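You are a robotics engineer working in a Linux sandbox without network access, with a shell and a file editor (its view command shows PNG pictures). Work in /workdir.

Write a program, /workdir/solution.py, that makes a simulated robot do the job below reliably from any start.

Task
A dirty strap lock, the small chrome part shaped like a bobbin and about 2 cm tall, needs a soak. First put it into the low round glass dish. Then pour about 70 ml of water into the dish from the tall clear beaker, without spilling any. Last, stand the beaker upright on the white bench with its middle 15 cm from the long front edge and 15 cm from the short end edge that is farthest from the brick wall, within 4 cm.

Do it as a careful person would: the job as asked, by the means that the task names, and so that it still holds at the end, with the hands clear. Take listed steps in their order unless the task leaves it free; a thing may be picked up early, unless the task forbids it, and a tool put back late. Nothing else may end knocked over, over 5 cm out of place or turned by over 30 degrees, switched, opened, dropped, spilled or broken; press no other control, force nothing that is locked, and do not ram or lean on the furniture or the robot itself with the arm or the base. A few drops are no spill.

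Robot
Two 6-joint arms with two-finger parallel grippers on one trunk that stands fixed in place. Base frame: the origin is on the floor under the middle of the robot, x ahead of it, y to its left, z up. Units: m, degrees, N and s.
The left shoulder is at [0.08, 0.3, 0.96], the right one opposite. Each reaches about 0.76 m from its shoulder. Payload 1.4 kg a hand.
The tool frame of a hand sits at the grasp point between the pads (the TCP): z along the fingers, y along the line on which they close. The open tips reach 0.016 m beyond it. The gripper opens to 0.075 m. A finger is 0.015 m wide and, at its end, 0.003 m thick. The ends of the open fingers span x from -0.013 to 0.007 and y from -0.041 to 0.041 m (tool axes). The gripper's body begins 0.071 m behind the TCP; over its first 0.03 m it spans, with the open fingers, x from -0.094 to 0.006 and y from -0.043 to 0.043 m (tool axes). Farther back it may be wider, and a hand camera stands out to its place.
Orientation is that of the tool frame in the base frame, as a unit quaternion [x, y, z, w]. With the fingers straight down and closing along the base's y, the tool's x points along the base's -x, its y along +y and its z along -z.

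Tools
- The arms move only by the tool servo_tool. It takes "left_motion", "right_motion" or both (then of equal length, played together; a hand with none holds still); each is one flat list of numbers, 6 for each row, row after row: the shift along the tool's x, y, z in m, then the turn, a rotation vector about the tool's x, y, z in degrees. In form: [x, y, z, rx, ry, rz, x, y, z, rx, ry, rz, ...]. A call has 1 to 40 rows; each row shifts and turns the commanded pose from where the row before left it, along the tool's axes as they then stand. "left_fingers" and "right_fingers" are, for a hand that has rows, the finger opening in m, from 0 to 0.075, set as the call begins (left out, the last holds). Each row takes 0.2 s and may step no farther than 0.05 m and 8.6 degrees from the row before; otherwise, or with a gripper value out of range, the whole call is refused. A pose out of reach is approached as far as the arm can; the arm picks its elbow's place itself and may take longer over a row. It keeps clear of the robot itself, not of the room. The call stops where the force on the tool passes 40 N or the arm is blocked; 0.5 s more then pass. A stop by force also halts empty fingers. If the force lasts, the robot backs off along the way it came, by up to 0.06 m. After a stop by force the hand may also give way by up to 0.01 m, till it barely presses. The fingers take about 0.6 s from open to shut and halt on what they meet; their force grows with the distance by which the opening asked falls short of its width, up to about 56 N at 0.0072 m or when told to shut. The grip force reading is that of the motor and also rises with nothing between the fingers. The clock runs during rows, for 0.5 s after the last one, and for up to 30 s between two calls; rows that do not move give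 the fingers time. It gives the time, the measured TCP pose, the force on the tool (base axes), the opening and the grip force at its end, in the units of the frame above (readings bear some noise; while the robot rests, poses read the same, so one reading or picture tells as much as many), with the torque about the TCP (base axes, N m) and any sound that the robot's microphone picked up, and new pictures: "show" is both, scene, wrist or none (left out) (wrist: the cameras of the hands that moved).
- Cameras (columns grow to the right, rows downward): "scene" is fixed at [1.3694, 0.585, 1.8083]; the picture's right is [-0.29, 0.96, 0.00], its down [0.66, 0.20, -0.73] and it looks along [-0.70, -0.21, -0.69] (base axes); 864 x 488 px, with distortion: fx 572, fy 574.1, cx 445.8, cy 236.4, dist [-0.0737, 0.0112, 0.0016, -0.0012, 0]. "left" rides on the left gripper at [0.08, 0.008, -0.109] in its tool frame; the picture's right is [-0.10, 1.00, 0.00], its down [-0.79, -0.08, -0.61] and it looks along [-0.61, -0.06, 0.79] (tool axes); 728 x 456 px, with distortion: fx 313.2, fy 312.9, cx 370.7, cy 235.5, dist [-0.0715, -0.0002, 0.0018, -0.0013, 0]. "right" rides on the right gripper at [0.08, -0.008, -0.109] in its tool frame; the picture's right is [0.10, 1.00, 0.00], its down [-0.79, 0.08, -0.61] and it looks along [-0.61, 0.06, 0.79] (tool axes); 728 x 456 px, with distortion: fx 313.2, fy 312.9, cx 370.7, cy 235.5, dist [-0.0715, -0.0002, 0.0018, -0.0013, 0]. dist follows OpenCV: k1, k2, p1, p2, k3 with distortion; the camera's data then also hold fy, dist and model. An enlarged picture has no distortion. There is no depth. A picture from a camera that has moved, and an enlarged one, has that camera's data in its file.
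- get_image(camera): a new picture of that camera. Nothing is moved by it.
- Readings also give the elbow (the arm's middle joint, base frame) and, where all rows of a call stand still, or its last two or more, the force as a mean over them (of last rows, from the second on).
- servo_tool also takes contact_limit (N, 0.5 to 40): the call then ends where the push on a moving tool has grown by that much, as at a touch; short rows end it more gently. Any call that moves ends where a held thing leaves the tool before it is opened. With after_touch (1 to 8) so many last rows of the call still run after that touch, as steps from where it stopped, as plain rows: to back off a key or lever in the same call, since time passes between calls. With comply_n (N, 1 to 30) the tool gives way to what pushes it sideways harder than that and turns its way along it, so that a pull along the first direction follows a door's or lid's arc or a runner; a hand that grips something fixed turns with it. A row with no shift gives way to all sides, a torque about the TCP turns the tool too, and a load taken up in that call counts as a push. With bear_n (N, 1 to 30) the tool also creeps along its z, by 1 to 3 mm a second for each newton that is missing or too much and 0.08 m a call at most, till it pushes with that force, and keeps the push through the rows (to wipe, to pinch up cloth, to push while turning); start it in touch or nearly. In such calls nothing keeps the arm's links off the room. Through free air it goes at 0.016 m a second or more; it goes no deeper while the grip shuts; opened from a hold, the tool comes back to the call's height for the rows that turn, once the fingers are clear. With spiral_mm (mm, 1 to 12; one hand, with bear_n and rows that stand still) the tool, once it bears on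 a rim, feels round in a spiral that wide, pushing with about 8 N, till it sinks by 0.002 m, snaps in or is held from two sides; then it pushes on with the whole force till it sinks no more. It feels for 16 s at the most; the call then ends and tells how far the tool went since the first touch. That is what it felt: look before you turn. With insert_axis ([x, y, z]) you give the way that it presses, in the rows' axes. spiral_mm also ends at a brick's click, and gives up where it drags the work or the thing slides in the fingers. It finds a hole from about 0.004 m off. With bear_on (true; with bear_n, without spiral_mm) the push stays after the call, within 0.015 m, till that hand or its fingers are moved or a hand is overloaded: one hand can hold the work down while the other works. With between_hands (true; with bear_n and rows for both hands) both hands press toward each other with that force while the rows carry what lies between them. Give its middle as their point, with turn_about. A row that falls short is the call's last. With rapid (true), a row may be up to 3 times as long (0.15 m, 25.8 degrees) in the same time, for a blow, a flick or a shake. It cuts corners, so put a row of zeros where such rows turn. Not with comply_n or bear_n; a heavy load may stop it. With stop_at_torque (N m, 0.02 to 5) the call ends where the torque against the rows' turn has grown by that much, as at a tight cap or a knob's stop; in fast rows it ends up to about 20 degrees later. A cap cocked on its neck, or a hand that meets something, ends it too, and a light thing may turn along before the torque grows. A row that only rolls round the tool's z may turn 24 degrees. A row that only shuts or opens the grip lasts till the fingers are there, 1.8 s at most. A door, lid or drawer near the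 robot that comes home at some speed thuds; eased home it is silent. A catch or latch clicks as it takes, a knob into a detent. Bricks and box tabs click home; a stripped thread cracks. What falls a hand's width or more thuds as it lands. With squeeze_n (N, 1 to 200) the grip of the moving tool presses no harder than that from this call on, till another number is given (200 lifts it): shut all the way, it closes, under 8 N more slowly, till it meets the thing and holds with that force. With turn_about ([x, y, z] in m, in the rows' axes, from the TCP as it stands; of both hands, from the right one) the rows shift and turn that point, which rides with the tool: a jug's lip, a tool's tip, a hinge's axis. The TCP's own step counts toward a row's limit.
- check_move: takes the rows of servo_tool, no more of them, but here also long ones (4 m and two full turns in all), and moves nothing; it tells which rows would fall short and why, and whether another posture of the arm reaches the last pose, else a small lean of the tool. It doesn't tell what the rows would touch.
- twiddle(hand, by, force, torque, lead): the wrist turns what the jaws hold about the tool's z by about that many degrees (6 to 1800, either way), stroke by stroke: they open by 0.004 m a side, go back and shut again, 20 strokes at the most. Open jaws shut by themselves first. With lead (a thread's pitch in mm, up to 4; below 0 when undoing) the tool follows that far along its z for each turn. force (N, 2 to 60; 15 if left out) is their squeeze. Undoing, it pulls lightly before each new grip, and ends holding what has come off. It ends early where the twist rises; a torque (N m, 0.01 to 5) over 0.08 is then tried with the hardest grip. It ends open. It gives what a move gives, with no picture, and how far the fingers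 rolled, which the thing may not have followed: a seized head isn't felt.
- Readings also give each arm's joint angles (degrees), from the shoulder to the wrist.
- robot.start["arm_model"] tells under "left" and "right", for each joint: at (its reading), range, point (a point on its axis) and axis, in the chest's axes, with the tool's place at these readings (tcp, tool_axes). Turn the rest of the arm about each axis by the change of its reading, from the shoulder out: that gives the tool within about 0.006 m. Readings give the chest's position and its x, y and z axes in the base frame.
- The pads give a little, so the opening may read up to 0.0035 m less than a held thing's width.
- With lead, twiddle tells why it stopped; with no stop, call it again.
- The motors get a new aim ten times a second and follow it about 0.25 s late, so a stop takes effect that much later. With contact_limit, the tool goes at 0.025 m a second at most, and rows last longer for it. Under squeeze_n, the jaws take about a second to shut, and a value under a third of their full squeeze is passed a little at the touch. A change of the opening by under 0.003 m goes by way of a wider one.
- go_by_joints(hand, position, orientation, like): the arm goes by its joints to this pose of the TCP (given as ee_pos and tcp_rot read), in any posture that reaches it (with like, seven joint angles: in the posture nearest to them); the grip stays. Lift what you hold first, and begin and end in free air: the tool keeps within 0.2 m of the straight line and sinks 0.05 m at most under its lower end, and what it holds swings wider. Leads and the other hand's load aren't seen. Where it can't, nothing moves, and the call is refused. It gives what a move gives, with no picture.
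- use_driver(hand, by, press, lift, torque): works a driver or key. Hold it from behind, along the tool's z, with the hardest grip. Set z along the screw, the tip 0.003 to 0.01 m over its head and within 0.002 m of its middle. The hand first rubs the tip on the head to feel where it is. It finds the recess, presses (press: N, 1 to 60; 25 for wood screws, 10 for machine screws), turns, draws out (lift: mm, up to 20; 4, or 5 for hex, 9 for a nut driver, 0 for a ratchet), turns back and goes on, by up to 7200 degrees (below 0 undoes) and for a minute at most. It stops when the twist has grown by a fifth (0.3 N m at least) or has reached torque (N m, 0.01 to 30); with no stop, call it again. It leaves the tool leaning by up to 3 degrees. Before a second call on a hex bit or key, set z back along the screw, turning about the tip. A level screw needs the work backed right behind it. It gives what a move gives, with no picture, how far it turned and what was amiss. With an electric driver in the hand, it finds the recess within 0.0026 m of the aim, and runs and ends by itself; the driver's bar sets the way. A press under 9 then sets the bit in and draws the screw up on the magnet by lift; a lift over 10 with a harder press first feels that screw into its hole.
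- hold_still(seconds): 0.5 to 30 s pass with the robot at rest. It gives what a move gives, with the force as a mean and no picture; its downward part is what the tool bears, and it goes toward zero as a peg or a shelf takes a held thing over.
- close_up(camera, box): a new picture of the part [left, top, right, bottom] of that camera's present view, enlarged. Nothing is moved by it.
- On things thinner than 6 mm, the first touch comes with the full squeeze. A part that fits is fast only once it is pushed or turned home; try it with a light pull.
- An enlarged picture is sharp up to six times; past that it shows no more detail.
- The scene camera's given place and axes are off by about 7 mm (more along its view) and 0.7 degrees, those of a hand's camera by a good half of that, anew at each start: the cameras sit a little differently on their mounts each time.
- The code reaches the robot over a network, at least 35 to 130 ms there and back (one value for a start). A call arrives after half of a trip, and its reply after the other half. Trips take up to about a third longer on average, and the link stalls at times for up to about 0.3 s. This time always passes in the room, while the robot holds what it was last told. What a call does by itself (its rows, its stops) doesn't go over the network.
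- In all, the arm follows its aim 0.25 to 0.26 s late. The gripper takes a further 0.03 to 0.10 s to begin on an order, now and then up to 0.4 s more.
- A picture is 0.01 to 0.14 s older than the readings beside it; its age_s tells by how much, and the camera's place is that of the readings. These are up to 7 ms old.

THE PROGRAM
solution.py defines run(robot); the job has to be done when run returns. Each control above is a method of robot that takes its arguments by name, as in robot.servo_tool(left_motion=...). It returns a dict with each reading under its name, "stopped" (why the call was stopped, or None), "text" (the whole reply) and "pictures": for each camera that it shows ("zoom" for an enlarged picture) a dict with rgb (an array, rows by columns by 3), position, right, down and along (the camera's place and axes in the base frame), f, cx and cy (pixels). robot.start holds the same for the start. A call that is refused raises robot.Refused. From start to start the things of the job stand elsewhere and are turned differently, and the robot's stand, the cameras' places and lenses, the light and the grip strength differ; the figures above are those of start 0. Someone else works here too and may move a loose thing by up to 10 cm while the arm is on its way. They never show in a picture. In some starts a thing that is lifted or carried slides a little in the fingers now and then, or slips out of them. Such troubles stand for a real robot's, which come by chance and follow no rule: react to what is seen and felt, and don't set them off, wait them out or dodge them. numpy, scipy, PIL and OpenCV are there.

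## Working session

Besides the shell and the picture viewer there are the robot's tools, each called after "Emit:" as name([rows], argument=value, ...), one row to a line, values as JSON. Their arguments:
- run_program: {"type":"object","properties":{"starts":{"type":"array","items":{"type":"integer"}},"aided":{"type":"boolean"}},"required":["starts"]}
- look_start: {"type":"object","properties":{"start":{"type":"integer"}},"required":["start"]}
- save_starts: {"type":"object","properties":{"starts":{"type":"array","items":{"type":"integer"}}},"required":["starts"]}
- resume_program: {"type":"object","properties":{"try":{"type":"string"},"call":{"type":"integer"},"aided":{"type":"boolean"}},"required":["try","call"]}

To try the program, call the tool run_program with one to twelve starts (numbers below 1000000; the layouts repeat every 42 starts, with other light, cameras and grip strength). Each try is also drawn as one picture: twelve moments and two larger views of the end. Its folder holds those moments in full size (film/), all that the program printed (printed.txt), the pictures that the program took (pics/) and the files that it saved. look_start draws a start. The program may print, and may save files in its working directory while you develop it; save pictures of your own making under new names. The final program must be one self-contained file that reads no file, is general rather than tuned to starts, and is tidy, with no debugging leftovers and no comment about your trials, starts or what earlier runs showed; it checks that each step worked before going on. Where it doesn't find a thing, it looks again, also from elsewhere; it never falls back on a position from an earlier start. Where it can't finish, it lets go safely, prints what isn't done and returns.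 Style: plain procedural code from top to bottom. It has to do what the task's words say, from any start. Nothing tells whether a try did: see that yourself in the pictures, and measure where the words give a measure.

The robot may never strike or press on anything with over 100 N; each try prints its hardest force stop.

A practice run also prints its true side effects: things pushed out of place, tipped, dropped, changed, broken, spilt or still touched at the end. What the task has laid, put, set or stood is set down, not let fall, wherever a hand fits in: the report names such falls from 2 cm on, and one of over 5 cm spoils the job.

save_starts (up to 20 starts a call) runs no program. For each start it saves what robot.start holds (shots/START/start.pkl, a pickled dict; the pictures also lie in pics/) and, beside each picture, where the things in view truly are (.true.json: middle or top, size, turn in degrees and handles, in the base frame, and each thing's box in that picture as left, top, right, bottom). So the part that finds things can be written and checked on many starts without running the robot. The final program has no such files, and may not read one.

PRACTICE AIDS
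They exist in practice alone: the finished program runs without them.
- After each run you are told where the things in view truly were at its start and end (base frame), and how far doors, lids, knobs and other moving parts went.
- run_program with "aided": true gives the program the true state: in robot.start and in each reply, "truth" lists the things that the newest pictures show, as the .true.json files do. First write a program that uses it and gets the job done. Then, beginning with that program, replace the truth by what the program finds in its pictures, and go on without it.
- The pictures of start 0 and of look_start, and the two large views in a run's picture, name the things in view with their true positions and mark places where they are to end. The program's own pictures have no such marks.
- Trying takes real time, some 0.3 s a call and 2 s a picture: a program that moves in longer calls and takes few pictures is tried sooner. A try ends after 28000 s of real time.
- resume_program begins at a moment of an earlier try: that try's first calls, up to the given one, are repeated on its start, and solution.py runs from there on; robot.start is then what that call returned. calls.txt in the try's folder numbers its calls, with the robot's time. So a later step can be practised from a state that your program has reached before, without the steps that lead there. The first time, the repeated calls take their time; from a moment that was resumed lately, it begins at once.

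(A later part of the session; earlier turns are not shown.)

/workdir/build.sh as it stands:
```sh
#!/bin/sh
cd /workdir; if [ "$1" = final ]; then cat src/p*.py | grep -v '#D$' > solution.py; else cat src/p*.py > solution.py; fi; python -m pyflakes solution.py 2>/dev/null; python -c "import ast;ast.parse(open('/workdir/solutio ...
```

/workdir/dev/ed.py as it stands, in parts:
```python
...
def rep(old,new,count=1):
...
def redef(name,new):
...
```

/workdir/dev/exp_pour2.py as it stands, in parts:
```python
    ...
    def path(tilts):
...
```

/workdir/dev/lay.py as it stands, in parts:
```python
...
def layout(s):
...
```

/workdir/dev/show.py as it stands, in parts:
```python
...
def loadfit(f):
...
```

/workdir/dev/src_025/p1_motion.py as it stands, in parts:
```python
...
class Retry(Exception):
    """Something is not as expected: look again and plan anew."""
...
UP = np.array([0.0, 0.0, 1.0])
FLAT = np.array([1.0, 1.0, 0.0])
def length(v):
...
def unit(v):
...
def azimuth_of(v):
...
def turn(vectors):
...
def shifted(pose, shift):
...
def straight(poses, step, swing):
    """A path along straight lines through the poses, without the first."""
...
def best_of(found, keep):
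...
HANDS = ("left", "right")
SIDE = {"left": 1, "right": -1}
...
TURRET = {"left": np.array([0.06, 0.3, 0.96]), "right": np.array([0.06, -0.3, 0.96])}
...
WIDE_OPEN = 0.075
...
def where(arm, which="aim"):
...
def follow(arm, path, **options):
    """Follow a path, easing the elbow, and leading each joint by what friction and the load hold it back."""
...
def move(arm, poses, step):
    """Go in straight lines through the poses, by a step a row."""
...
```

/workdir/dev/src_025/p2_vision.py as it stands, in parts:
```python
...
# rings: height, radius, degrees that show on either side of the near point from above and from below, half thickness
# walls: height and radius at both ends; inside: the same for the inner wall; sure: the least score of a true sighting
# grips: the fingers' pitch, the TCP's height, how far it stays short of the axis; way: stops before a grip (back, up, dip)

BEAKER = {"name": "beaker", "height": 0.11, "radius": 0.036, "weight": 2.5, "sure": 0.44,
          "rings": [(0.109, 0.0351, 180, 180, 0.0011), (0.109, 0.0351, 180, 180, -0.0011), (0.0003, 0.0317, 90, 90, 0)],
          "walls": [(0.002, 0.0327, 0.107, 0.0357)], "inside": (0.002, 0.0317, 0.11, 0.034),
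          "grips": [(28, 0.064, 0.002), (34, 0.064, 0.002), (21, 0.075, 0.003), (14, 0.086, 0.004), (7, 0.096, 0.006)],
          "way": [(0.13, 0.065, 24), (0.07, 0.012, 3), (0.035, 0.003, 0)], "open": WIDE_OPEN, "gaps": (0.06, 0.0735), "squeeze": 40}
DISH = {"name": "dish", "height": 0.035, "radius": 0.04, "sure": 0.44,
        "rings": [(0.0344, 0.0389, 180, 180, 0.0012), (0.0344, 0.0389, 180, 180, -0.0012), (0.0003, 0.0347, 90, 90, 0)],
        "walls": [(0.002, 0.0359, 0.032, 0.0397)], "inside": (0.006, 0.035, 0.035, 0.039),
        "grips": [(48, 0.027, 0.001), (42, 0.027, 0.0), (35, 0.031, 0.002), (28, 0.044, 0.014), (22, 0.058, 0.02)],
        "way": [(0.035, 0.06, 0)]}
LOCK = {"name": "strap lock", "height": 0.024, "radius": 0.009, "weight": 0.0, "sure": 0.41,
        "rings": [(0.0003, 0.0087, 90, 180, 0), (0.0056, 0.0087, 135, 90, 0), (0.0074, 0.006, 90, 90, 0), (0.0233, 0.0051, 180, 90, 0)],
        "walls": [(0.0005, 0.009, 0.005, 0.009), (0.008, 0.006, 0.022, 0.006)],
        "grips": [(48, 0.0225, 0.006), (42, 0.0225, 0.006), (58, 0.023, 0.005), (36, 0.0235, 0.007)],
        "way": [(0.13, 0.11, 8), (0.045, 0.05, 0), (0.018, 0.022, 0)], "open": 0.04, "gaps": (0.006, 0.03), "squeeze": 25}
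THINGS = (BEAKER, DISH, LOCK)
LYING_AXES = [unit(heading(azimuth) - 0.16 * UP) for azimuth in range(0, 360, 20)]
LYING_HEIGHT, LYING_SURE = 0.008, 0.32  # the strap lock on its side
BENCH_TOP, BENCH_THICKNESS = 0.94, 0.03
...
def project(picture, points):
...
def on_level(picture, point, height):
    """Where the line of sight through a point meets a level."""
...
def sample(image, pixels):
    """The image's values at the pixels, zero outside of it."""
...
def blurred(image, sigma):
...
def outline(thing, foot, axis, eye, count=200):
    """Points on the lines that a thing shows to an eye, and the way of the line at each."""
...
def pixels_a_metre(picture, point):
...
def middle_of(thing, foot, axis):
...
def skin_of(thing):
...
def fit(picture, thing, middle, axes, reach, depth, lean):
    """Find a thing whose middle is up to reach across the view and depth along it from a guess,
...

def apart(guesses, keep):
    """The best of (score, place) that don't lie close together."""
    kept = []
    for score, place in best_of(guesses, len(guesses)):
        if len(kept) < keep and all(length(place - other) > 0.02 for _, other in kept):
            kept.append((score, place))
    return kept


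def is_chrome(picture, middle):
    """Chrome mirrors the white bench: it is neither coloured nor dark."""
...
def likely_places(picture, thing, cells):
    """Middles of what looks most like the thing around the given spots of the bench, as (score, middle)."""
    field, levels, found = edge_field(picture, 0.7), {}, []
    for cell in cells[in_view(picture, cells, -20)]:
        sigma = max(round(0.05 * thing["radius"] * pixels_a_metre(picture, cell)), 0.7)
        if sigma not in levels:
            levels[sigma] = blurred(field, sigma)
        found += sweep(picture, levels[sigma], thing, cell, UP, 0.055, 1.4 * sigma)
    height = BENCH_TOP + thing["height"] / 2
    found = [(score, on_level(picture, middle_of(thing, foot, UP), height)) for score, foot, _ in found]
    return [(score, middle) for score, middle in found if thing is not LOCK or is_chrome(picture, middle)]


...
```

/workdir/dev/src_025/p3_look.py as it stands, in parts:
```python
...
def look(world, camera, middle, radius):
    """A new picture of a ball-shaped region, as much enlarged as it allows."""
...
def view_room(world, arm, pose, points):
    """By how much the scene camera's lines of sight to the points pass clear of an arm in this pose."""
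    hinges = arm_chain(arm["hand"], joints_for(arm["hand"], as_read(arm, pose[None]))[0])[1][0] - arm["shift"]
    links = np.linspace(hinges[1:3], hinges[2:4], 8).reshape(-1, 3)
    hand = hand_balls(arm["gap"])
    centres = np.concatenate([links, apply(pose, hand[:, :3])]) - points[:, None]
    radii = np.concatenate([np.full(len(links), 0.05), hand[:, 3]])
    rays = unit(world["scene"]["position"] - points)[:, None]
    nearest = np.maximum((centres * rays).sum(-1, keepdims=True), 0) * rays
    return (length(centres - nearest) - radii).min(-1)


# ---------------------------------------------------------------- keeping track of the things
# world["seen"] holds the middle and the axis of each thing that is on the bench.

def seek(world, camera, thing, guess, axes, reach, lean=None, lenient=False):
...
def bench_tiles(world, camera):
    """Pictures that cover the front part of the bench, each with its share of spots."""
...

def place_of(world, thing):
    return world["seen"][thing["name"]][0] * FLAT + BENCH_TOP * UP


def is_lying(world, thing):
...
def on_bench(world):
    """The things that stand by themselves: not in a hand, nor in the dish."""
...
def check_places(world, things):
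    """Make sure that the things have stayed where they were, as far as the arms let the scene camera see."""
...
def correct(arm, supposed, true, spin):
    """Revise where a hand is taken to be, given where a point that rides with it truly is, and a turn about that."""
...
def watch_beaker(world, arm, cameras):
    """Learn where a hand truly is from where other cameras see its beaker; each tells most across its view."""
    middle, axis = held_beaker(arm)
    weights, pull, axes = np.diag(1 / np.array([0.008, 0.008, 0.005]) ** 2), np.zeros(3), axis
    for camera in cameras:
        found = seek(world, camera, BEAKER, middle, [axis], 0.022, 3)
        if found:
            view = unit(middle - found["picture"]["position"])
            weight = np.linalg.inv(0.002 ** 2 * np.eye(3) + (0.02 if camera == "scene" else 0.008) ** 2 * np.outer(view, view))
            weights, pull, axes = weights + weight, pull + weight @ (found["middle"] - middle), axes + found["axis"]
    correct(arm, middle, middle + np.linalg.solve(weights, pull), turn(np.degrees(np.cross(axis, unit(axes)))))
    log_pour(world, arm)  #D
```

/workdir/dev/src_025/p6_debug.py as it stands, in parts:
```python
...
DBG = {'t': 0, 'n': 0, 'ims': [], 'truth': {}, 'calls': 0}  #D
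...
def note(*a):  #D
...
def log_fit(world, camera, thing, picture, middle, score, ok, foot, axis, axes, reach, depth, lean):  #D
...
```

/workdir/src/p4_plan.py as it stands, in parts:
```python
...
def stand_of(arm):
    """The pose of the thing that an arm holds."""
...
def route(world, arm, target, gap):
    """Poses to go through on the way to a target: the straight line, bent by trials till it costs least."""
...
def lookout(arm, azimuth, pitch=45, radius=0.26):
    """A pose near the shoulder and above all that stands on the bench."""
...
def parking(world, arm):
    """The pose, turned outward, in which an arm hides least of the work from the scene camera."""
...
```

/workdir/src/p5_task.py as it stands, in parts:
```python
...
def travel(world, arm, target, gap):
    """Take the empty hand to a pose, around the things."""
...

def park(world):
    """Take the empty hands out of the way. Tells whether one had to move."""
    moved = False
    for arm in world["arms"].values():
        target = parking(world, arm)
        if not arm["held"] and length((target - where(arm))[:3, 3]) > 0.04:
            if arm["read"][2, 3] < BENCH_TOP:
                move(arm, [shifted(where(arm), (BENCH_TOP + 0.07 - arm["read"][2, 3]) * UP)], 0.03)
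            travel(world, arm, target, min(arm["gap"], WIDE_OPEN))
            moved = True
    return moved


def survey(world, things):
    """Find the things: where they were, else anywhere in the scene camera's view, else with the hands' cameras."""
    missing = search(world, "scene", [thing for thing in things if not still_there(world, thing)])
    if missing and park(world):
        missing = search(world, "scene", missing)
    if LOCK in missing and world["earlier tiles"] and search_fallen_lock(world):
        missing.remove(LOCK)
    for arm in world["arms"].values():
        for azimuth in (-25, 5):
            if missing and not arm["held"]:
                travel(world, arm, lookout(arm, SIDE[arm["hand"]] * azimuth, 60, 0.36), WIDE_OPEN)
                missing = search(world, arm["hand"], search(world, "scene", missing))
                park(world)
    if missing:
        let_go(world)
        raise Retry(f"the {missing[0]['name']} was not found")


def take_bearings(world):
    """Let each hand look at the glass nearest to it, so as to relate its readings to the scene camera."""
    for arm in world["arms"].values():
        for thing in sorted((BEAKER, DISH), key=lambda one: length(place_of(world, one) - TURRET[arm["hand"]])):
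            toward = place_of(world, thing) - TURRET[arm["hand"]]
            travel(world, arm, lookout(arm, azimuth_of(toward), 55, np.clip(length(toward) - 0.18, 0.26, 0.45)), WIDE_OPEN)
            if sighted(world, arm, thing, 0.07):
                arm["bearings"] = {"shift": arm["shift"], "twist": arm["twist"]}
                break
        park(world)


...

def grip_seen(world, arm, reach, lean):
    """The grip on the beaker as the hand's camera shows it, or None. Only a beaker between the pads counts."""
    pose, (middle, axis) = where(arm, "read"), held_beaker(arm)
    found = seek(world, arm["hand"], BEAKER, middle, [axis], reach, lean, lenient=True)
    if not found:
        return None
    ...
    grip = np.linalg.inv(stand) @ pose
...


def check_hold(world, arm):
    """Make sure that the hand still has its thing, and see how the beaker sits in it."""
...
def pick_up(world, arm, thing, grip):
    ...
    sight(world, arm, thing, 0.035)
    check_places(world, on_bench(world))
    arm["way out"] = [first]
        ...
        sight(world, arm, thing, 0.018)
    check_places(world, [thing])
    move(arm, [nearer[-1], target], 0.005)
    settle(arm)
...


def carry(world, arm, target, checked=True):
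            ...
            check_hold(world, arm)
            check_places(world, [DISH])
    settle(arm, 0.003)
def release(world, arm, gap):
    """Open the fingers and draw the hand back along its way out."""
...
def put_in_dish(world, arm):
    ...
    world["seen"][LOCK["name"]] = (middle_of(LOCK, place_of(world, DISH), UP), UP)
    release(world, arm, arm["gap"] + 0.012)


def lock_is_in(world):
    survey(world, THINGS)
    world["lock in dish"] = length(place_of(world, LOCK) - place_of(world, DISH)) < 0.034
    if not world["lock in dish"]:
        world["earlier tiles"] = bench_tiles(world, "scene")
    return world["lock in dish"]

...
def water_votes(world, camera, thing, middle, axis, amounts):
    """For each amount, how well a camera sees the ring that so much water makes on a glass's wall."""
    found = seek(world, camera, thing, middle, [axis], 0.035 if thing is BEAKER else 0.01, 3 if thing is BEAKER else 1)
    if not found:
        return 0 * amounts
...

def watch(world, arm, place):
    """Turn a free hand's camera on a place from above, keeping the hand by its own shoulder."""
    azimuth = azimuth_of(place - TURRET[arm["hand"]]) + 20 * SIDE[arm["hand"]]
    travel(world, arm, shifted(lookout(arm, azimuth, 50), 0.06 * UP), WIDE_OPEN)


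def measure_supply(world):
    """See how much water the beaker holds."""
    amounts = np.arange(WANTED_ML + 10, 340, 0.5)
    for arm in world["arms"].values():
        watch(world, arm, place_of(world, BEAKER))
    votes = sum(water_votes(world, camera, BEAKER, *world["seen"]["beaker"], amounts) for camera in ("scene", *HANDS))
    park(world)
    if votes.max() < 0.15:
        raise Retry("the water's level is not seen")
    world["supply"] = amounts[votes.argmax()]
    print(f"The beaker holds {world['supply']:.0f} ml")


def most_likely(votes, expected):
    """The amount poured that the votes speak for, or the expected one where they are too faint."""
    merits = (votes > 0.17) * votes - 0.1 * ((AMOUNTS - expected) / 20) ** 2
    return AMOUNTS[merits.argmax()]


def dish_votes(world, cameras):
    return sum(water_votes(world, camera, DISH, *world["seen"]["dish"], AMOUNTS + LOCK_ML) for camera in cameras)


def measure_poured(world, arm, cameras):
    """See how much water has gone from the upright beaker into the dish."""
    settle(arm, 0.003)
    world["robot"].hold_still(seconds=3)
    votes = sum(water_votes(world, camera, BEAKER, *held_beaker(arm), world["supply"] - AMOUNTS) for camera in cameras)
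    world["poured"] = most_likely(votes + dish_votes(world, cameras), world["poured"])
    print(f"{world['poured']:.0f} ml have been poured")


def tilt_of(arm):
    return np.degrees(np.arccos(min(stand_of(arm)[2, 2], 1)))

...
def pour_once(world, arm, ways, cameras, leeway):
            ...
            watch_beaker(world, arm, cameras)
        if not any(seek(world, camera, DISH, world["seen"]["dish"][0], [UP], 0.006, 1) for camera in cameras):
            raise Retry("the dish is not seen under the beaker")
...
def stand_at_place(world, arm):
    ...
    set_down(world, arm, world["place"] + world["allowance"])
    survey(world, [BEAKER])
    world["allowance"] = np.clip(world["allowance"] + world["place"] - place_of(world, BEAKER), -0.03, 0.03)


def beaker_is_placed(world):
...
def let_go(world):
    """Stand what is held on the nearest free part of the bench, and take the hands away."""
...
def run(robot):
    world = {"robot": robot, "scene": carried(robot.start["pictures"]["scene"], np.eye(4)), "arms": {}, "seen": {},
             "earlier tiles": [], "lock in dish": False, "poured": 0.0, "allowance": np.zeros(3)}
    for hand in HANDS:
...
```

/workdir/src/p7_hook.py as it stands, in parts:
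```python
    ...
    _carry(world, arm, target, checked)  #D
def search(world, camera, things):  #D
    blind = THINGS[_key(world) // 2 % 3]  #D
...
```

View /workdir/dev/m.jpg

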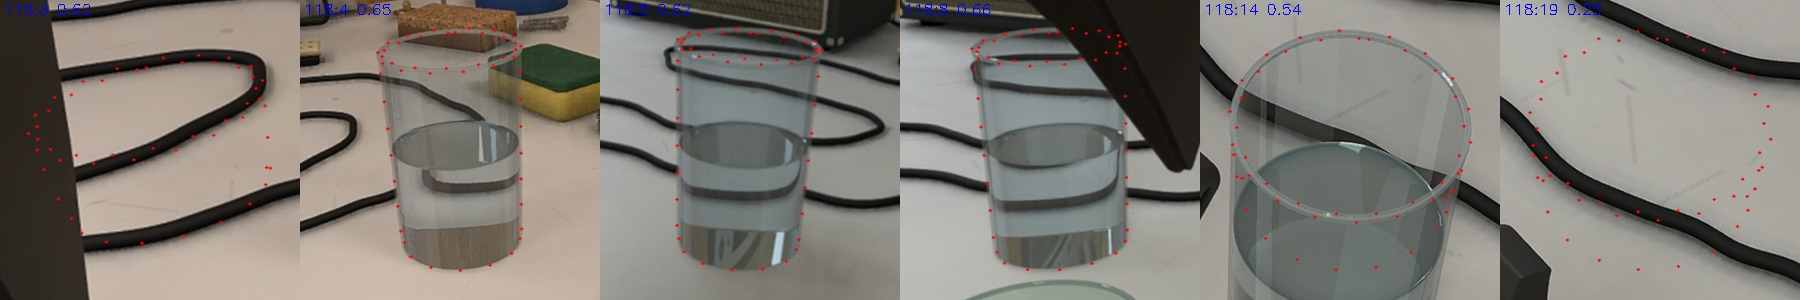

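```bash
cd /workdir/dev; cat lib.py | head -30; cat > t16.py <<'EOF'
from show import *
import glob,time
from multiprocessing import Pool
def one(a):
    r,n=a; d=loadfit(f'/workdir/runs/{r}/fits/{n:03d}.pkl'); t=time.time()
    s,f,ax=fit(d['picture'],LOCK,d['middle'],LYING_AXES,min(d['reach'],0.04),min(d['depth'],0.052),12)
    sh=sample(np.float32(~d['picture']["hidden"]), project(d['picture'], outline(LOCK, f, ax, d['picture']["position"])[0])).mean()
    return f"{r[9:]}:{n} {d['camera']} was {d['score']:.2f} lying {s:.2f}/{sh:.2f} chrome {is_chrome(d['picture'],middle_of(LOCK,f,ax))} {time.time()-t:.0f}s"
jobs=[('026_start116',n) for n in (42,28,30,32,34)]+[('026_start115',n) for n in (17,21,25,26)]+[('026_start118',n) for n in (51,52,63,66,67,69,70,78)]
with Pool(2) as p: print('\n'.join(p.map(one,jobs,1)))
EOF
python t16.py; cd ..; python - <<'EOF'
import glob,re,collections,numpy as np
S=collections.defaultdict(list)
for f in glob.glob('runs/02[3-6]_*/log.txt'):
    first={}
    for l in open(f):
        m=re.match(r'\S+ #\d+ (\w+) (beaker|dish|strap lock) (\S+)/(\S+)( NO)? d.*lean (\S+)',l)
        if m and not m[5]:
            k=('scene' if m[1]=='scene' else 'hand',m[2],float(m[6])>70 and m[2]=='strap lock')
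            first.setdefault(k,float(m[3]))
    for k,v in first.items(): S[k].append(v)
for k in sorted(S): print(k,np.sort(S[k]))
EOF
```

```text
import glob,sys
sys.path.insert(0,'/workdir/dev')
for _f in sorted(glob.glob('/workdir/src/p*.py')): exec(compile(open(_f).read(),_f,'exec'))
from kin import loadpic
np.set_printoptions(precision=4,suppress=True,linewidth=170)
def draw(pic,thing,foot,axis,im=None,col=(0,0,255)):
    if im is None: im=pic['rgb'][:,:,::-1].copy()
    for u in project(pic,outline(thing,foot,axis,pic['position'],120)[0]):
        if np.abs(u).max()<3000: cv2.circle(im,(int(u[0]*16),int(u[1]*16)),14,col,-1,cv2.LINE_AA,4)
    return im
def crop(pic,im,thing,foot,axis,size=300,label=''):
    u=project(pic,outline(thing,foot,axis,pic['position'])[0]); c=(u.min(0)+u.max(0))/2; w=max((u.max(0)-u.min(0)).max()*0.62,30)
    s=size/(2*w); out=cv2.warpAffine(im,np.array([[s,0,-(c[0]-w)*s],[0,s,-(c[1]-w)*s]]),(size,size),flags=cv2.INTER_CUBIC)
    cv2.putText(out,label,(3,12),0,0.4,(255,0,0),1); return out
def sheet(ims,cols,path='/workdir/dev/m.jpg'):
    ims=list(ims)
    while len(ims)%cols: ims.append(ims[0]*0)
    cv2.imwrite(path,np.vstack([np.hstack(ims[i:i+cols]) for i in range(0,len(ims),cols)]),[cv2.IMWRITE_JPEG_QUALITY,92])
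116:42 right was 0.26 lying 0.36/1.00 chrome False 10s
116:28 scene was 0.47 lying 0.24/1.00 chrome True 3s
116:30 scene was 0.26 lying 0.44/1.00 chrome True 3s
116:32 scene was 0.26 lying 0.29/1.00 chrome True 2s
116:34 scene was 0.23 lying 0.50/1.00 chrome True 2s
115:17 left was 0.63 lying 0.43/1.00 chrome True 9s
115:21 left was 0.09 lying 0.25/1.00 chrome True 27s
115:25 scene was 0.31 lying 0.34/1.00 chrome True 17s
115:26 scene was 0.26 lying 0.41/1.00 chrome True 12s
118:51 right was 0.29 lying 0.50/0.51 chrome False 8s
118:52 right was 0.29 lying 0.43/0.46 chrome False 9s
118:63 right was 0.39 lying 0.39/0.42 chrome False 9s
118:66 right was 0.39 lying 0.47/0.43 chrome False 9s
118:67 right was 0.47 lying 0.56/0.50 chrome True 8s
118:69 right was 0.25 lying 0.38/1.00 chrome True 8s
118:70 right was 0.21 lying 0.41/1.00 chrome True 8s
118:78 left was 0.78 lying 0.33/1.00 chrome True 9s
('hand', 'beaker', False) [0.46 0.54 0.57 0.59 0.59 0.6  0.6  0.62 0.63 0.64 0.64 0.64 0.65 0.65
 0.65 0.66 0.67 0.67 0.68 0.68 0.68 0.69 0.7  0.7  0.71 0.71 0.72 0.72
 0.73 0.74 0.74 0.74 0.74]
('hand', 'dish', False) [0.56 0.61 0.62 0.68 0.69 0.69 0.71 0.71 0.71 0.72 0.73 0.73 0.74 0.74
 0.74 0.74 0.74 0.74 0.75 0.75 0.75 0.75 0.76 0.76 0.76 0.76 0.76 0.77
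 0.77 0.78 0.78 0.78 0.79]
('hand', 'strap lock', False) [0.41 0.58 0.61 0.61 0.63 0.64 0.65 0.65 0.66 0.66 0.67 0.67 0.69 0.74
 0.74 0.75 0.75 0.76 0.76 0.77 0.77 0.77 0.77 0.77 0.78 0.78 0.78 0.78
 0.79 0.79 0.79 0.79 0.79]
('hand', 'strap lock', True) [0.41 0.48 0.62 0.64 0.65]
('scene', 'beaker', False) [0.65 0.71 0.72 0.72 0.72 0.73 0.74 0.74 0.75 0.75 0.75 0.75 0.75 0.75
 0.75 0.75 0.76 0.76 0.77 0.77 0.77 0.77 0.78 0.78 0.78 0.79 0.79 0.81
 0.81 0.82 0.83 0.84 0.84]
('scene', 'dish', False) [0.54 0.74 0.76 0.76 0.76 0.76 0.77 0.77 0.77 0.78 0.78 0.79 0.79 0.79
 0.79 0.79 0.79 0.79 0.8  0.8  0.8  0.8  0.8  0.8  0.81 0.81 0.81 0.82
 0.82 0.83 0.83 0.83 0.84]
('scene', 'strap lock', False) [0.47 0.47 0.48 0.53 0.54 0.54 0.54 0.55 0.55 0.55 0.56 0.56 0.57 0.57
 0.6  0.6  0.6  0.62 0.63 0.63 0.64 0.64 0.64 0.64 0.64 0.65 0.65 0.67
 0.68 0.69 0.71 0.71 0.75]
('scene', 'strap lock', True) [0.38 0.38 0.42 0.5  0.51 0.52 0.53 0.58 0.61 0.61]
```

```bash
cd /workdir/dev; cat > e1.py <<'EOF'
from ed import *
rep('''# walls: height and radius at both ends; inside: the same for the inner wall; sure: the least score of a true sighting''',
    '''# walls: height and radius at both ends; inside: the same for the inner wall
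# faint, fair, sure: the scores from which a sighting is worth heeding, bears out another, and counts by itself''')
rep('''"weight": 2.5, "sure": 0.44,''','''"weight": 2.5, "faint": 0.35, "fair": 0.44, "sure": 0.56,''')
rep('''"radius": 0.04, "sure": 0.44,''','''"radius": 0.04, "faint": 0.35, "fair": 0.48, "sure": 0.64,''')
rep('''"weight": 0.0, "sure": 0.41,''','''"weight": 0.0, "faint": 0.32, "fair": 0.41, "sure": 0.55,''')
rep('''LYING_HEIGHT, LYING_SURE = 0.008, 0.32  # the strap lock on its side''','''LYING_HEIGHT = 0.008  # of the strap lock's middle, when it lies on its side''')
redef('is_chrome','''
def shows_chrome(picture, middle):
    """Chrome mirrors the white bench: it is neither coloured nor dark."""
    pixels = project(picture, middle + (skin_of(LOCK) - skin_of(LOCK).mean(0)) / 2)
    colour = np.median(sample(picture["rgb"], pixels), 0)
    return colour.max() > 50 and colour.min() > 0.58 * colour.max() and sample(np.uint8(~picture["hidden"]), pixels).all()
''')
rep('''if thing is not LOCK or is_chrome(picture, middle)]''','''if thing is not LOCK or shows_chrome(picture, middle)]''')
rep('''# world["seen"] holds the middle and the axis of each thing that is on the bench.''',
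    '''# world["seen"] holds the middle and the axis of each thing on the bench, world["seen by"] the camera that saw it.''')
redef('seek','''
def seek(world, camera, thing, guess, axes, reach, lean=None, least="faint"):
    """Look closely for a thing near a guess of its middle. Gives the sighting, or None."""
    picture = look(world, camera, guess, reach + np.hypot(thing["radius"], thing["height"] / 2))
    depth = 0.03 if camera == "scene" else 1.3 * reach
    score, foot, axis = fit(picture, thing, guess, axes, reach, depth, lean or (1 if camera == "scene" else 6))
    middle = middle_of(thing, foot, axis)
    aside = length(np.cross(middle - guess, unit(middle - picture["position"])))
    seen = score > thing[least] and aside < 1.2 * reach + 0.003 and (thing is not LOCK or shows_chrome(picture, middle))
    log_fit(world, camera, thing, picture, guess, score, seen, foot, axis, axes, reach, depth, lean)  #D
    return {"score": score, "middle": middle, "axis": axis, "camera": camera, "picture": picture} if seen else None


def score_of(found):
    return found["score"] if found else 0
''')
redef('spot','''
def spot(world, camera, thing, guess, reach, may_lie=False):
    """Seek a thing that rests on the bench; the strap lock may lie on its side."""
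    found = seek(world, camera, thing, guess, [UP], reach)
    if may_lie and thing is LOCK and score_of(found) < thing["sure"]:
        found = max(found, seek(world, camera, thing, guess, LYING_AXES, reach, 12), key=score_of)
    if not found:
        return None
    lying = found["axis"][2] < 0.5
    height = BENCH_TOP + (LYING_HEIGHT if lying else thing["height"] / 2)
    middle = on_level(found["picture"], found["middle"], height) if camera == "scene" else found["middle"]
    return {**found, "middle": middle * FLAT + height * UP, "axis": found["axis"] if lying else UP}


def remember(world, thing, found):
    world["seen"][thing["name"]] = (found["middle"], found["axis"])
    world["seen by"][thing["name"]] = found["camera"]
''')
redef('search','''
def look_alikes(world, camera, thing):
    """The middles of what a camera sees on the bench that is most like the upright thing."""
    return apart([guess for picture, cells in bench_tiles(world, camera) for guess in likely_places(picture, thing, cells)], 8)
''') if False else None
s=open('/workdir/src/p3_look.py').read()
a=s.index('def search(world, camera, things):'); b=s.index('def place_of(')
s=s[:a]+'''def look_alikes(world, camera, thing):
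    """The middles of what a camera sees on the bench that is most like the upright thing."""
    return apart([guess for picture, cells in bench_tiles(world, camera) for guess in likely_places(picture, thing, cells)], 8)


def small_changes(world):
    """Where the bench has changed, on a spot as large as the strap lock, since the hand set out for that."""
    guesses = []
    for (earlier, _), (picture, cells) in zip(world["earlier tiles"], bench_tiles(world, "scene")):
        scale = pixels_a_metre(picture, cells.mean(0))
        change = np.log((picture["rgb"] + np.float32(20)) / (earlier["rgb"] + np.float32(20))).mean(2)
        change = np.abs(blurred(change, 0.001 * scale) - blurred(change, 0.005 * scale))
        blobs = blurred(change, 0.006 * scale) - 2 * blurred(change, 0.02 * scale)
        spots = cells.mean(0) + np.mgrid[-0.17:0.17:0.003, -0.14:0.14:0.003, LYING_HEIGHT:1].reshape(3, -1).T
        guesses += list(zip(sample(blobs, project(picture, spots)) * (open_view(world, spots) > 0.015), spots))
    return apart([guess for guess in guesses if guess[0] > 0.008], 4)


'''+s[b:]
open('/workdir/src/p3_look.py','w').write(s)
redef('apart','''
def apart(guesses, keep):
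    """The best places, out of (score, place), that don't lie close together."""
    kept = []
    for _, place in best_of(guesses, len(guesses)):
        if len(kept) < keep and all(length(place - other) > 0.02 for other in kept):
            kept.append(place)
    note('guesses', [m[:2].round(2).tolist() for m in kept])  #D
    return kept
''')
rep('''    return (length(centres - nearest) - radii).min(-1)
''','''    return (length(centres - nearest) - radii).min(-1)


def open_view(world, points):
    return np.min([view_room(world, arm, where(arm), points) for arm in world["arms"].values()], 0)
''')
redef('still_there','')
redef('check_places','''
def check_glasses(world):
    """Make sure that the glasses on the bench have stayed where they were, as far as the scene camera can see them."""
    for thing in on_bench(world):
        before = world["seen"][thing["name"]][0]
        if thing is not LOCK and world["seen by"][thing["name"]] == "scene" and open_view(world, before[None])[0] > 0.025:
            found = spot(world, "scene", thing, before, 0.03)
            if not found or length(found["middle"] - before) > 0.01:
                raise Retry(f"the {thing['name']} is not where it was")
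            remember(world, thing, found)
''')
rep('check_places(world, on_bench(world))','check_glasses(world)',2)
rep('check_places(world, [DISH])','check_glasses(world)',2)
rep('    check_places(world, [thing])\n','    check_glasses(world)\n')
redef('sighted','''
def sighted(world, arm, thing, reach, least="faint"):
    """Look for a thing with the hand's camera, and learn from that where the hand truly is."""
    middle, axis = world["seen"][thing["name"]]
    found = seek(world, arm["hand"], thing, middle, [axis], reach, 15 if is_lying(world, thing) else None, least)
    if found:
        correct(arm, found["middle"], middle, np.eye(3) if thing is LOCK else turn(np.degrees(np.cross(found["axis"], UP))))
    return bool(found)
''')
rep('if sighted(world, arm, thing, 0.07):','if sighted(world, arm, thing, 0.07, "fair"):')
rep('found = seek(world, camera, BEAKER, middle, [axis], 0.022, 3)','found = seek(world, camera, BEAKER, middle, [axis], 0.022, 3, "fair")')
rep(', reach, lean, lenient=True)',', reach, lean)')
rep('''    found = seek(world, camera, thing, middle, [axis], 0.035 if thing is BEAKER else 0.01, 3 if thing is BEAKER else 1)
''','''    reach, lean = (0.035, 3) if thing is BEAKER else (0.01, 1)
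    found = seek(world, camera, thing, middle, [axis], reach, lean, "fair")
''')
rep('[UP], 0.006, 1) for camera','[UP], 0.006, 1, "fair") for camera')
redef('watch','')
redef('survey','''
def watch(world, arm, place):
    """Turn a free hand's camera on a place from above, keeping the hand by its own shoulder."""
    azimuth = azimuth_of(place - TURRET[arm["hand"]]) + 20 * SIDE[arm["hand"]]
    travel(world, arm, shifted(lookout(arm, azimuth, 50), 0.06 * UP), WIDE_OPEN)


def free_arms(world):
    return [arm for arm in world["arms"].values() if not arm["held"]]


def second_look(world, thing, first):
    """Let the free hands look at the place of a doubtful sighting. Gives it if they bear it out, or their own, or None."""
    for arm in sorted(free_arms(world), key=lambda one: length(first["middle"] - TURRET[one["hand"]])):
        watch(world, arm, first["middle"])
        second = spot(world, arm["hand"], thing, first["middle"], 0.04 if thing is LOCK else 0.06, first["axis"][2] < 0.5)
        park(world)
        if score_of(second) > thing["fair"] and length(second["middle"] - first["middle"]) < 0.03 and second["axis"] @ first["axis"] > 0.9:
            return first
        if score_of(second) > thing["sure"]:
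            return second
    return None


def search(world, camera, thing, guesses, reach, may_lie=False):
    """The best sighting of a thing near one of the guesses, or None."""
    doubtful = []
    for guess in guesses:
        found = spot(world, camera, thing, guess, reach, may_lie)
        if camera == "scene" and score_of(found) > thing["sure"]:
            return found
        if found:
            doubtful.append(found)
    for first in sorted(doubtful, key=score_of, reverse=True)[:3]:
        found = second_look(world, thing, first)
        if found:
            return found
    return None


def locate(world, thing):
    """Look for a thing where it was, then all over the bench: with the scene camera, then with the hands' cameras."""
    last = world["seen"].get(thing["name"])
    found = last and search(world, "scene", thing, [last[0]], 0.03, may_lie=True)
    if not found and thing is LOCK and world["earlier tiles"]:
        found = search(world, "scene", thing, small_changes(world), 0.018, may_lie=True)
    found = found or search(world, "scene", thing, look_alikes(world, "scene", thing), 0.015)
    if not found and last:
        found = second_look(world, thing, {"middle": last[0], "axis": last[1], "camera": "hand"})
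    for arm in free_arms(world):
        for azimuth in (-25, 5):
            if not found:
                travel(world, arm, lookout(arm, SIDE[arm["hand"]] * azimuth, 60, 0.36), WIDE_OPEN)
                found = (search(world, arm["hand"], thing, look_alikes(world, arm["hand"], thing), 0.04)
                         or search(world, "scene", thing, look_alikes(world, "scene", thing), 0.015))
                park(world)
    return found


def survey(world, things):
    """Find where the things are now. Where one is missing, free both hands for the next search."""
    for thing in things:
        found = locate(world, thing)
        if not found:
            let_go(world)
            raise Retry(f"the {thing['name']} was not found")
        remember(world, thing, found)
''')
rep('''    release(world, arm, arm["gap"] + 0.012)
''','''    release(world, arm, arm["gap"] + 0.012)
    survey(world, [DISH, BEAKER])
    found = spot(world, "scene", LOCK, world["seen"][LOCK["name"]][0], 0.025, may_lie=True)
    if not found:
        raise Retry("the strap lock is not seen in the dish")
    remember(world, LOCK, found)
''')
rep('''def lock_is_in(world):
    survey(world, THINGS)
''','''def lock_is_in(world):
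''')
rep('''    survey(world, THINGS)
    park(world)
    take_bearings(world)
    measure_supply(world)
''','''    park(world)
    survey(world, [BEAKER, DISH])
    take_bearings(world)
    measure_supply(world)
    survey(world, THINGS)
''')
rep('''"arms": {}, "seen": {},
''','''"arms": {}, "seen": {},
             "seen by": {},''')
rep('''"seen by": {},             "earlier''','''"seen by": {}, "earlier''')
redef('park','''
def park(world):
    """Take the empty hands out of the way."""
    for arm in free_arms(world):
        target = parking(world, arm)
        if length((target - where(arm))[:3, 3]) > 0.04:
            if arm["read"][2, 3] < BENCH_TOP:
                move(arm, [shifted(where(arm), (BENCH_TOP + 0.07 - arm["read"][2, 3]) * UP)], 0.03)
            travel(world, arm, target, min(arm["gap"], WIDE_OPEN))
''')
EOF
rm ../src/p7_hook.py; python e1.py; cd ..; ./build.sh; sed -n '/^def persist/,/^def let_go/p' src/p5_task.py; python - <<'EOF'
import sys; sys.path.insert(0,'/workdir/dev')
import os; os.chdir('/workdir/dev')
from lay import *
for s in range(42):
    d,C,B,D,L,T=layout(s)
    inw=lambda p:(p-C[:3,3])@C[:3,0]
    print(s, np.round([inw(np.array(d[h+'_ee_pos'])) for h in HANDS],2), np.round(d['left_ee_pos'],2), np.round([inw(p) for p in (B,D,L)],2), end=' | ' if s%2==0 else '\n')
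EOF
```

```text
1475 solution.py
def persist(world, action):
    """Do something; after each trouble, clear the hands, find the things anew and take it up again."""
    for attempt in range(10):
        try:
            if attempt:
                clear_hands(world)
                survey(world, on_bench(world))
            return action(world)
        except Retry as trouble:
            print(f"Looking again: {trouble}")
            note('RETRY', trouble)  #D
    raise GiveUp("the troubles did not end")


def let_go(world):
0 [-0.13 -0.13] [0.4  0.3  0.89] [0.11 0.09 0.14] | 1 [-0.18 -0.17] [0.3  0.3  0.89] [0.13 0.05 0.04]
2 [-0.17 -0.17] [0.31 0.3  0.88] [0.11 0.21 0.08] | 3 [-0.14 -0.  ] [0.24 0.46 1.03] [0.22 0.12 0.06]
4 [-0.14 -0.  ] [0.24 0.46 1.03] [0.11 0.06 0.21] | 5 [-0.07 -0.14] [0.31 0.3  1.03] [0.17 0.11 0.06]
6 [-0.12 -0.12] [0.31 0.3  0.88] [0.08 0.14 0.19] | 7 [-0.12 -0.12] [0.31 0.3  0.89] [0.09 0.17 0.23]
8 [-0.17 -0.17] [0.31 0.3  0.88] [0.2  0.22 0.13] | 9 [-0.17 -0.17] [0.31 0.3  0.88] [0.18 0.14 0.05]
10 [-0.12 -0.12] [0.31 0.3  0.88] [0.19 0.13 0.11] | 11 [-0.12 -0.12] [0.31 0.3  0.89] [0.17 0.12 0.1 ]
12 [-0.12 -0.03] [0.31 0.3  0.88] [0.13 0.18 0.08] | 13 [-0.12 -0.12] [0.31 0.3  0.89] [0.15 0.12 0.06]
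14 [-0.12 -0.12] [0.31 0.3  0.88] [0.2  0.17 0.09] | 15 [-0.17 -0.08] [0.31 0.3  0.88] [0.12 0.07 0.19]
16 [-0.13 -0.12] [0.3  0.3  0.88] [0.19 0.15 0.12] | 17 [-0.17 -0.08] [0.31 0.3  0.89] [0.12 0.19 0.04]
18 [-0.12 -0.12] [0.31 0.3  0.89] [0.21 0.19 0.04] | 19 [-0.17 -0.18] [0.31 0.3  0.88] [0.12 0.18 0.13]
20 [-0.32  0.17] [0.31 0.3  1.03] [0.12 0.2  0.05] | 21 [-0.12 -0.12] [0.3  0.3  0.88] [0.16 0.15 0.04]
22 [-0.18 -0.18] [0.4  0.3  0.89] [0.22 0.08 0.09] | 23 [-0.17 -0.17] [0.31 0.3  0.89] [0.15 0.18 0.07]
24 [-0.14  0.01] [0.24 0.46 1.03] [0.1  0.12 0.24] | 25 [-0.12 -0.12] [0.31 0.3  0.88] [0.19 0.13 0.04]
26 [-0.17 -0.17] [0.31 0.3  0.89] [0.14 0.23 0.1 ] | 27 [-0.07 -0.14] [0.31 0.3  1.03] [0.13 0.11 0.05]
28 [-0.17 -0.17] [0.31 0.3  0.88] [0.2  0.07 0.03] | 29 [-0.13 -0.12] [0.3  0.3  0.89] [0.22 0.15 0.1 ]
30 [-0.14 -0.  ] [0.24 0.46 1.03] [0.05 0.1  0.23] | 31 [-0.12 -0.13] [0.31 0.3  0.88] [0.11 0.08 0.06]
32 [-0.12 -0.12] [0.31 0.3  0.89] [0.17 0.19 0.07] | 33 [-0.17 -0.17] [0.31 0.3  0.89] [0.22 0.21 0.12]
34 [-0.17 -0.17] [0.31 0.3  0.89] [0.22 0.08 0.08] | 35 [-0.31  0.05] [0.4  0.3  0.89] [0.06 0.16 0.12]
36 [-0.17 -0.17] [0.31 0.3  0.88] [0.23 0.15 0.11] | 37 [-0.12 -0.12] [0.31 0.3  0.89] [0.07 0.06 0.23]
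38 [-0.02 -0.09] [0.31 0.3  1.03] [0.23 0.12 0.2 ] | 39 [-0.12 -0.12] [0.31 0.3  0.89] [0.14 0.16 0.08]
40 [-0.12 -0.12] [0.31 0.3  0.89] [0.16 0.16 0.07] | 41 [-0.17 -0.08] [0.31 0.3  0.88] [0.16 0.2  0.1 ]
```

```bash
cd /workdir/dev; cat > e1.py <<'EOF'
from ed import *
rep('''    park(world)
    survey(world, [BEAKER, DISH])
''','''    survey(world, [BEAKER])
    park(world)
    survey(world, [DISH])
''')
EOF
python e1.py; cd ..; cat > dev/p7_hook.py <<'EOF'
_carry, _alikes = carry, look_alikes  #D
def _key(world): return int(abs(world['scene']['position'][0]) * 1e4)  #D
def carry(world, arm, target, checked=True):  #D
    if arm['held'] is LOCK and not DBG.get('dropped'):  #D
        DBG['dropped'] = 1  #D
        path = straight([where(arm), *route(world, arm, target, arm["gap"])], 0.01, 2.5); n = int(len(path) * (0.35, 0.55)[_key(world) % 2])  #D
        follow(arm, path[:n]); note('HOOK drop', stand_of(arm)[:3, 3] * 1000)  #D
        follow(arm, path[n:n + 3], **{arm['hand'] + '_fingers': 0.03}); follow(arm, path[n + 3:n + 5], **{arm['hand'] + '_fingers': 0.0})  #D
        check_hold(world, arm)  #D
    _carry(world, arm, target, checked)  #D
def look_alikes(world, camera, thing):  #D
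    if camera == 'scene' and thing is THINGS[_key(world) // 2 % 3] and thing['name'] not in world['seen']:  #D
        note('HOOK blind', thing['name']); return []  #D
    return _alikes(world, camera, thing)  #D
EOF
cp dev/p7_hook.py src/; ./build.sh
```

```text
1490 solution.py
```

Emit:
run_program(starts=[115,116,118,123,124,125])

```text
start 115: the program ran to its end; ended at 2056 s after 1526 calls; force stops 0; side effects: strap lock on the floor; picture: runs/027_start115/film.png
truly, at the start (base frame, m): chrome strap lock middle [0.488, 0.205, 0.952], turned -112.0 degrees; glass cleaning dish middle [0.511, -0.021, 0.958], turned -130.0 degrees; beaker of water middle [0.542, 0.271, 0.995], turned 3.0 degrees; bench front strip top [0.565, 0.23, 0.94], turned 0.0 degrees; dusting brush middle [0.72, -0.18, 0.948], turned 90.0 degrees
truly, at the end (base frame, m): chrome strap lock middle [0.689, 0.47, 0.012], turned 92.0 degrees; glass cleaning dish middle [0.58, 0.032, 0.958], turned -132.0 degrees; beaker of water middle [0.542, 0.271, 0.995], turned 3.0 degrees; bench front strip top [0.565, 0.23, 0.94], turned 0.0 degrees
The beaker holds 182 ml
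!! 107.4 heard: thud, thud
Looking again: the strap lock is not in the fingers
Looking again: the strap lock was not found
Looking again: the strap lock was not found
Looking again: the strap lock was not found
Looking again: the strap lock was not found
Looking again: the strap lock was not found
Looking again: the strap lock was not found
Looking again: the strap lock was not found
Looking again: the strap lock was not found
Looking again: the strap lock was not found
Not done: putting the strap lock into the dish, pouring the water, standing the beaker at its place (the troubles did not end)
t 2055.9 cpu 1165

start 116: the program ran to its end; ended at 307 s after 239 calls; force stops 0; side effects: none; picture: runs/027_start116/film.png
truly, at the start (base frame, m): chrome strap lock middle [0.501, 0.179, 0.952], turned 128.0 degrees; glass cleaning dish middle [0.616, 0.02, 0.958], turned -178.0 degrees; beaker of water middle [0.6, 0.297, 0.995], turned 100.0 degrees; bench front strip top [0.565, 0.33, 0.94], turned 0.0 degrees
truly, at the end (base frame, m): chrome strap lock middle [0.626, 0.012, 0.952], turned 66.0 degrees; glass cleaning dish middle [0.616, 0.02, 0.958], turned -178.0 degrees; beaker of water middle [0.581, -0.126, 0.995], turned 62.0 degrees; bench front strip top [0.565, 0.33, 0.94], turned 0.0 degrees
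The beaker holds 182 ml
Looking again: the strap lock is not in the fingers
68 ml have been poured
Done
end beaker 117.0; end dish 70.0; t 305.4 cpu 83

start 118: the program ran to its end; ended at 462 s after 338 calls; force stops 0; side effects: none; picture: runs/027_start118/film.png
truly, at the start (base frame, m): chrome strap lock middle [0.564, 0.113, 0.952], turned 44.0 degrees; glass cleaning dish middle [0.564, -0.046, 0.958], turned 135.0 degrees; beaker of water middle [0.702, 0.027, 0.995], turned 8.0 degrees; bench front strip top [0.615, 0.18, 0.94], turned 0.0 degrees
truly, at the end (base frame, m): chrome strap lock middle [0.583, -0.052, 0.952], turned 79.0 degrees; glass cleaning dish middle [0.564, -0.046, 0.958], turned 135.0 degrees; beaker of water middle [0.634, -0.272, 0.995], turned -27.0 degrees; bench front strip top [0.615, 0.18, 0.94], turned 0.0 degrees
truly, parts that move: amplifier power key slides from 0 (shut) to 2 (open) mm: -0 at the start, -0 to -0 on the way, -0 at the end
The beaker holds 182 ml
Looking again: the strap lock is not in the fingers
!! 158.7 stopped in row 1 (left hand): the held thing left the tool; the commanded pose is now the measured one
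Looking again: the left arm stopped short (stopped in row 1 (left hand): the held thing left the tool; the commanded pose is now the measured one)
!! 267.9 stopped in row 10 (left hand): the held thing left the tool; the commanded pose is now the measured one
Looking again: the left arm stopped short (stopped in row 10 (left hand): the held thing left the tool; the commanded pose is now the measured one)
!! 311.0 stopped in row 9 (left hand): the held thing left the tool; the commanded pose is now the measured one
Looking again: the left arm stopped short (stopped in row 9 (left hand): the held thing left the tool; the commanded pose is now the measured one)
70 ml have been poured
!! 450.9 right hand out of reach, approached as far as the arm can: row 1 (row 1: the arm can't take that pose from this posture; short by 0.0 m and 3.0 degrees)
Looking again: the right arm stopped short (out of reach)
Done
end beaker 114.0; end dish 71.5; t 459.8 cpu 122

start 123: the program ran to its end; ended at 313 s after 276 calls; force stops 0; side effects: none; picture: runs/027_start123/film.png
truly, at the start (base frame, m): chrome strap lock middle [0.514, 0.133, 0.952], turned 29.0 degrees; glass cleaning dish middle [0.586, 0.121, 0.958], turned -93.0 degrees; beaker of water middle [0.57, 0.351, 0.995], turned -158.0 degrees; bench front strip top [0.565, 0.33, 0.94], turned 0.0 degrees
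truly, at the end (base frame, m): chrome strap lock middle [0.584, 0.123, 0.956], turned 35.0 degrees; glass cleaning dish middle [0.586, 0.121, 0.958], turned -93.0 degrees; beaker of water middle [0.591, -0.118, 0.995], turned 159.0 degrees; bench front strip top [0.565, 0.33, 0.94], turned 0.0 degrees
The beaker holds 182 ml
Looking again: the strap lock is not in the fingers
Looking again: the left hand doesn't see the strap lock where it was
66 ml have been poured
Done
end beaker 113.5; end dish 68.5; t 312.1 cpu 74

start 124: the program ran to its end; ended at 356 s after 282 calls; force stops 0; side effects: none; picture: runs/027_start124/film.png
truly, at the start (base frame, m): chrome strap lock middle [0.499, 0.206, 0.952], turned -27.0 degrees; glass cleaning dish middle [0.588, 0.187, 0.958], turned -175.0 degrees; beaker of water middle [0.587, 0.319, 0.995], turned 19.0 degrees
truly, at the end (base frame, m): chrome strap lock middle [0.582, 0.19, 0.956], turned -37.0 degrees; glass cleaning dish middle [0.588, 0.187, 0.958], turned -175.0 degrees; beaker of water middle [0.581, -0.115, 0.995], turned -31.0 degrees; bench front strip top [0.565, 0.33, 0.94], turned 0.0 degrees
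The beaker holds 180 ml
Looking again: the strap lock is not in the fingers
Looking again: the left hand doesn't see the beaker where it was
67 ml have been poured
Done
end beaker 116.5; end dish 70.0; t 354.1 cpu 78

start 125: the program ran to its end; ended at 300 s after 233 calls; force stops 0; side effects: none; picture: runs/027_start125/film.png
truly, at the start (base frame, m): chrome strap lock middle [0.582, 0.206, 0.952], turned -122.0 degrees; glass cleaning dish middle [0.677, 0.221, 0.958], turned -97.0 degrees; beaker of water middle [0.636, 0.363, 0.995], turned 78.0 degrees; bench front strip top [0.615, 0.38, 0.94], turned 0.0 degrees; open-ended spanner middle [0.815, -0.179, 0.941], turned 5.0 degrees
truly, at the end (base frame, m): chrome strap lock middle [0.677, 0.222, 0.956], turned -129.0 degrees; glass cleaning dish middle [0.677, 0.221, 0.958], turned -97.0 degrees; beaker of water middle [0.639, -0.063, 0.995], turned 45.0 degrees; bench front strip top [0.615, 0.38, 0.94], turned 0.0 degrees
truly, parts that move: amplifier power key slides from 0 (shut) to 2 (open) mm: -0 at the start, -0 to -0 on the way, -0 at the end
The beaker holds 180 ml
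Looking again: the strap lock is not in the fingers
70 ml have been poured
Done
end beaker 113.5; end dish 72.0; t 298.1 cpu 65
```

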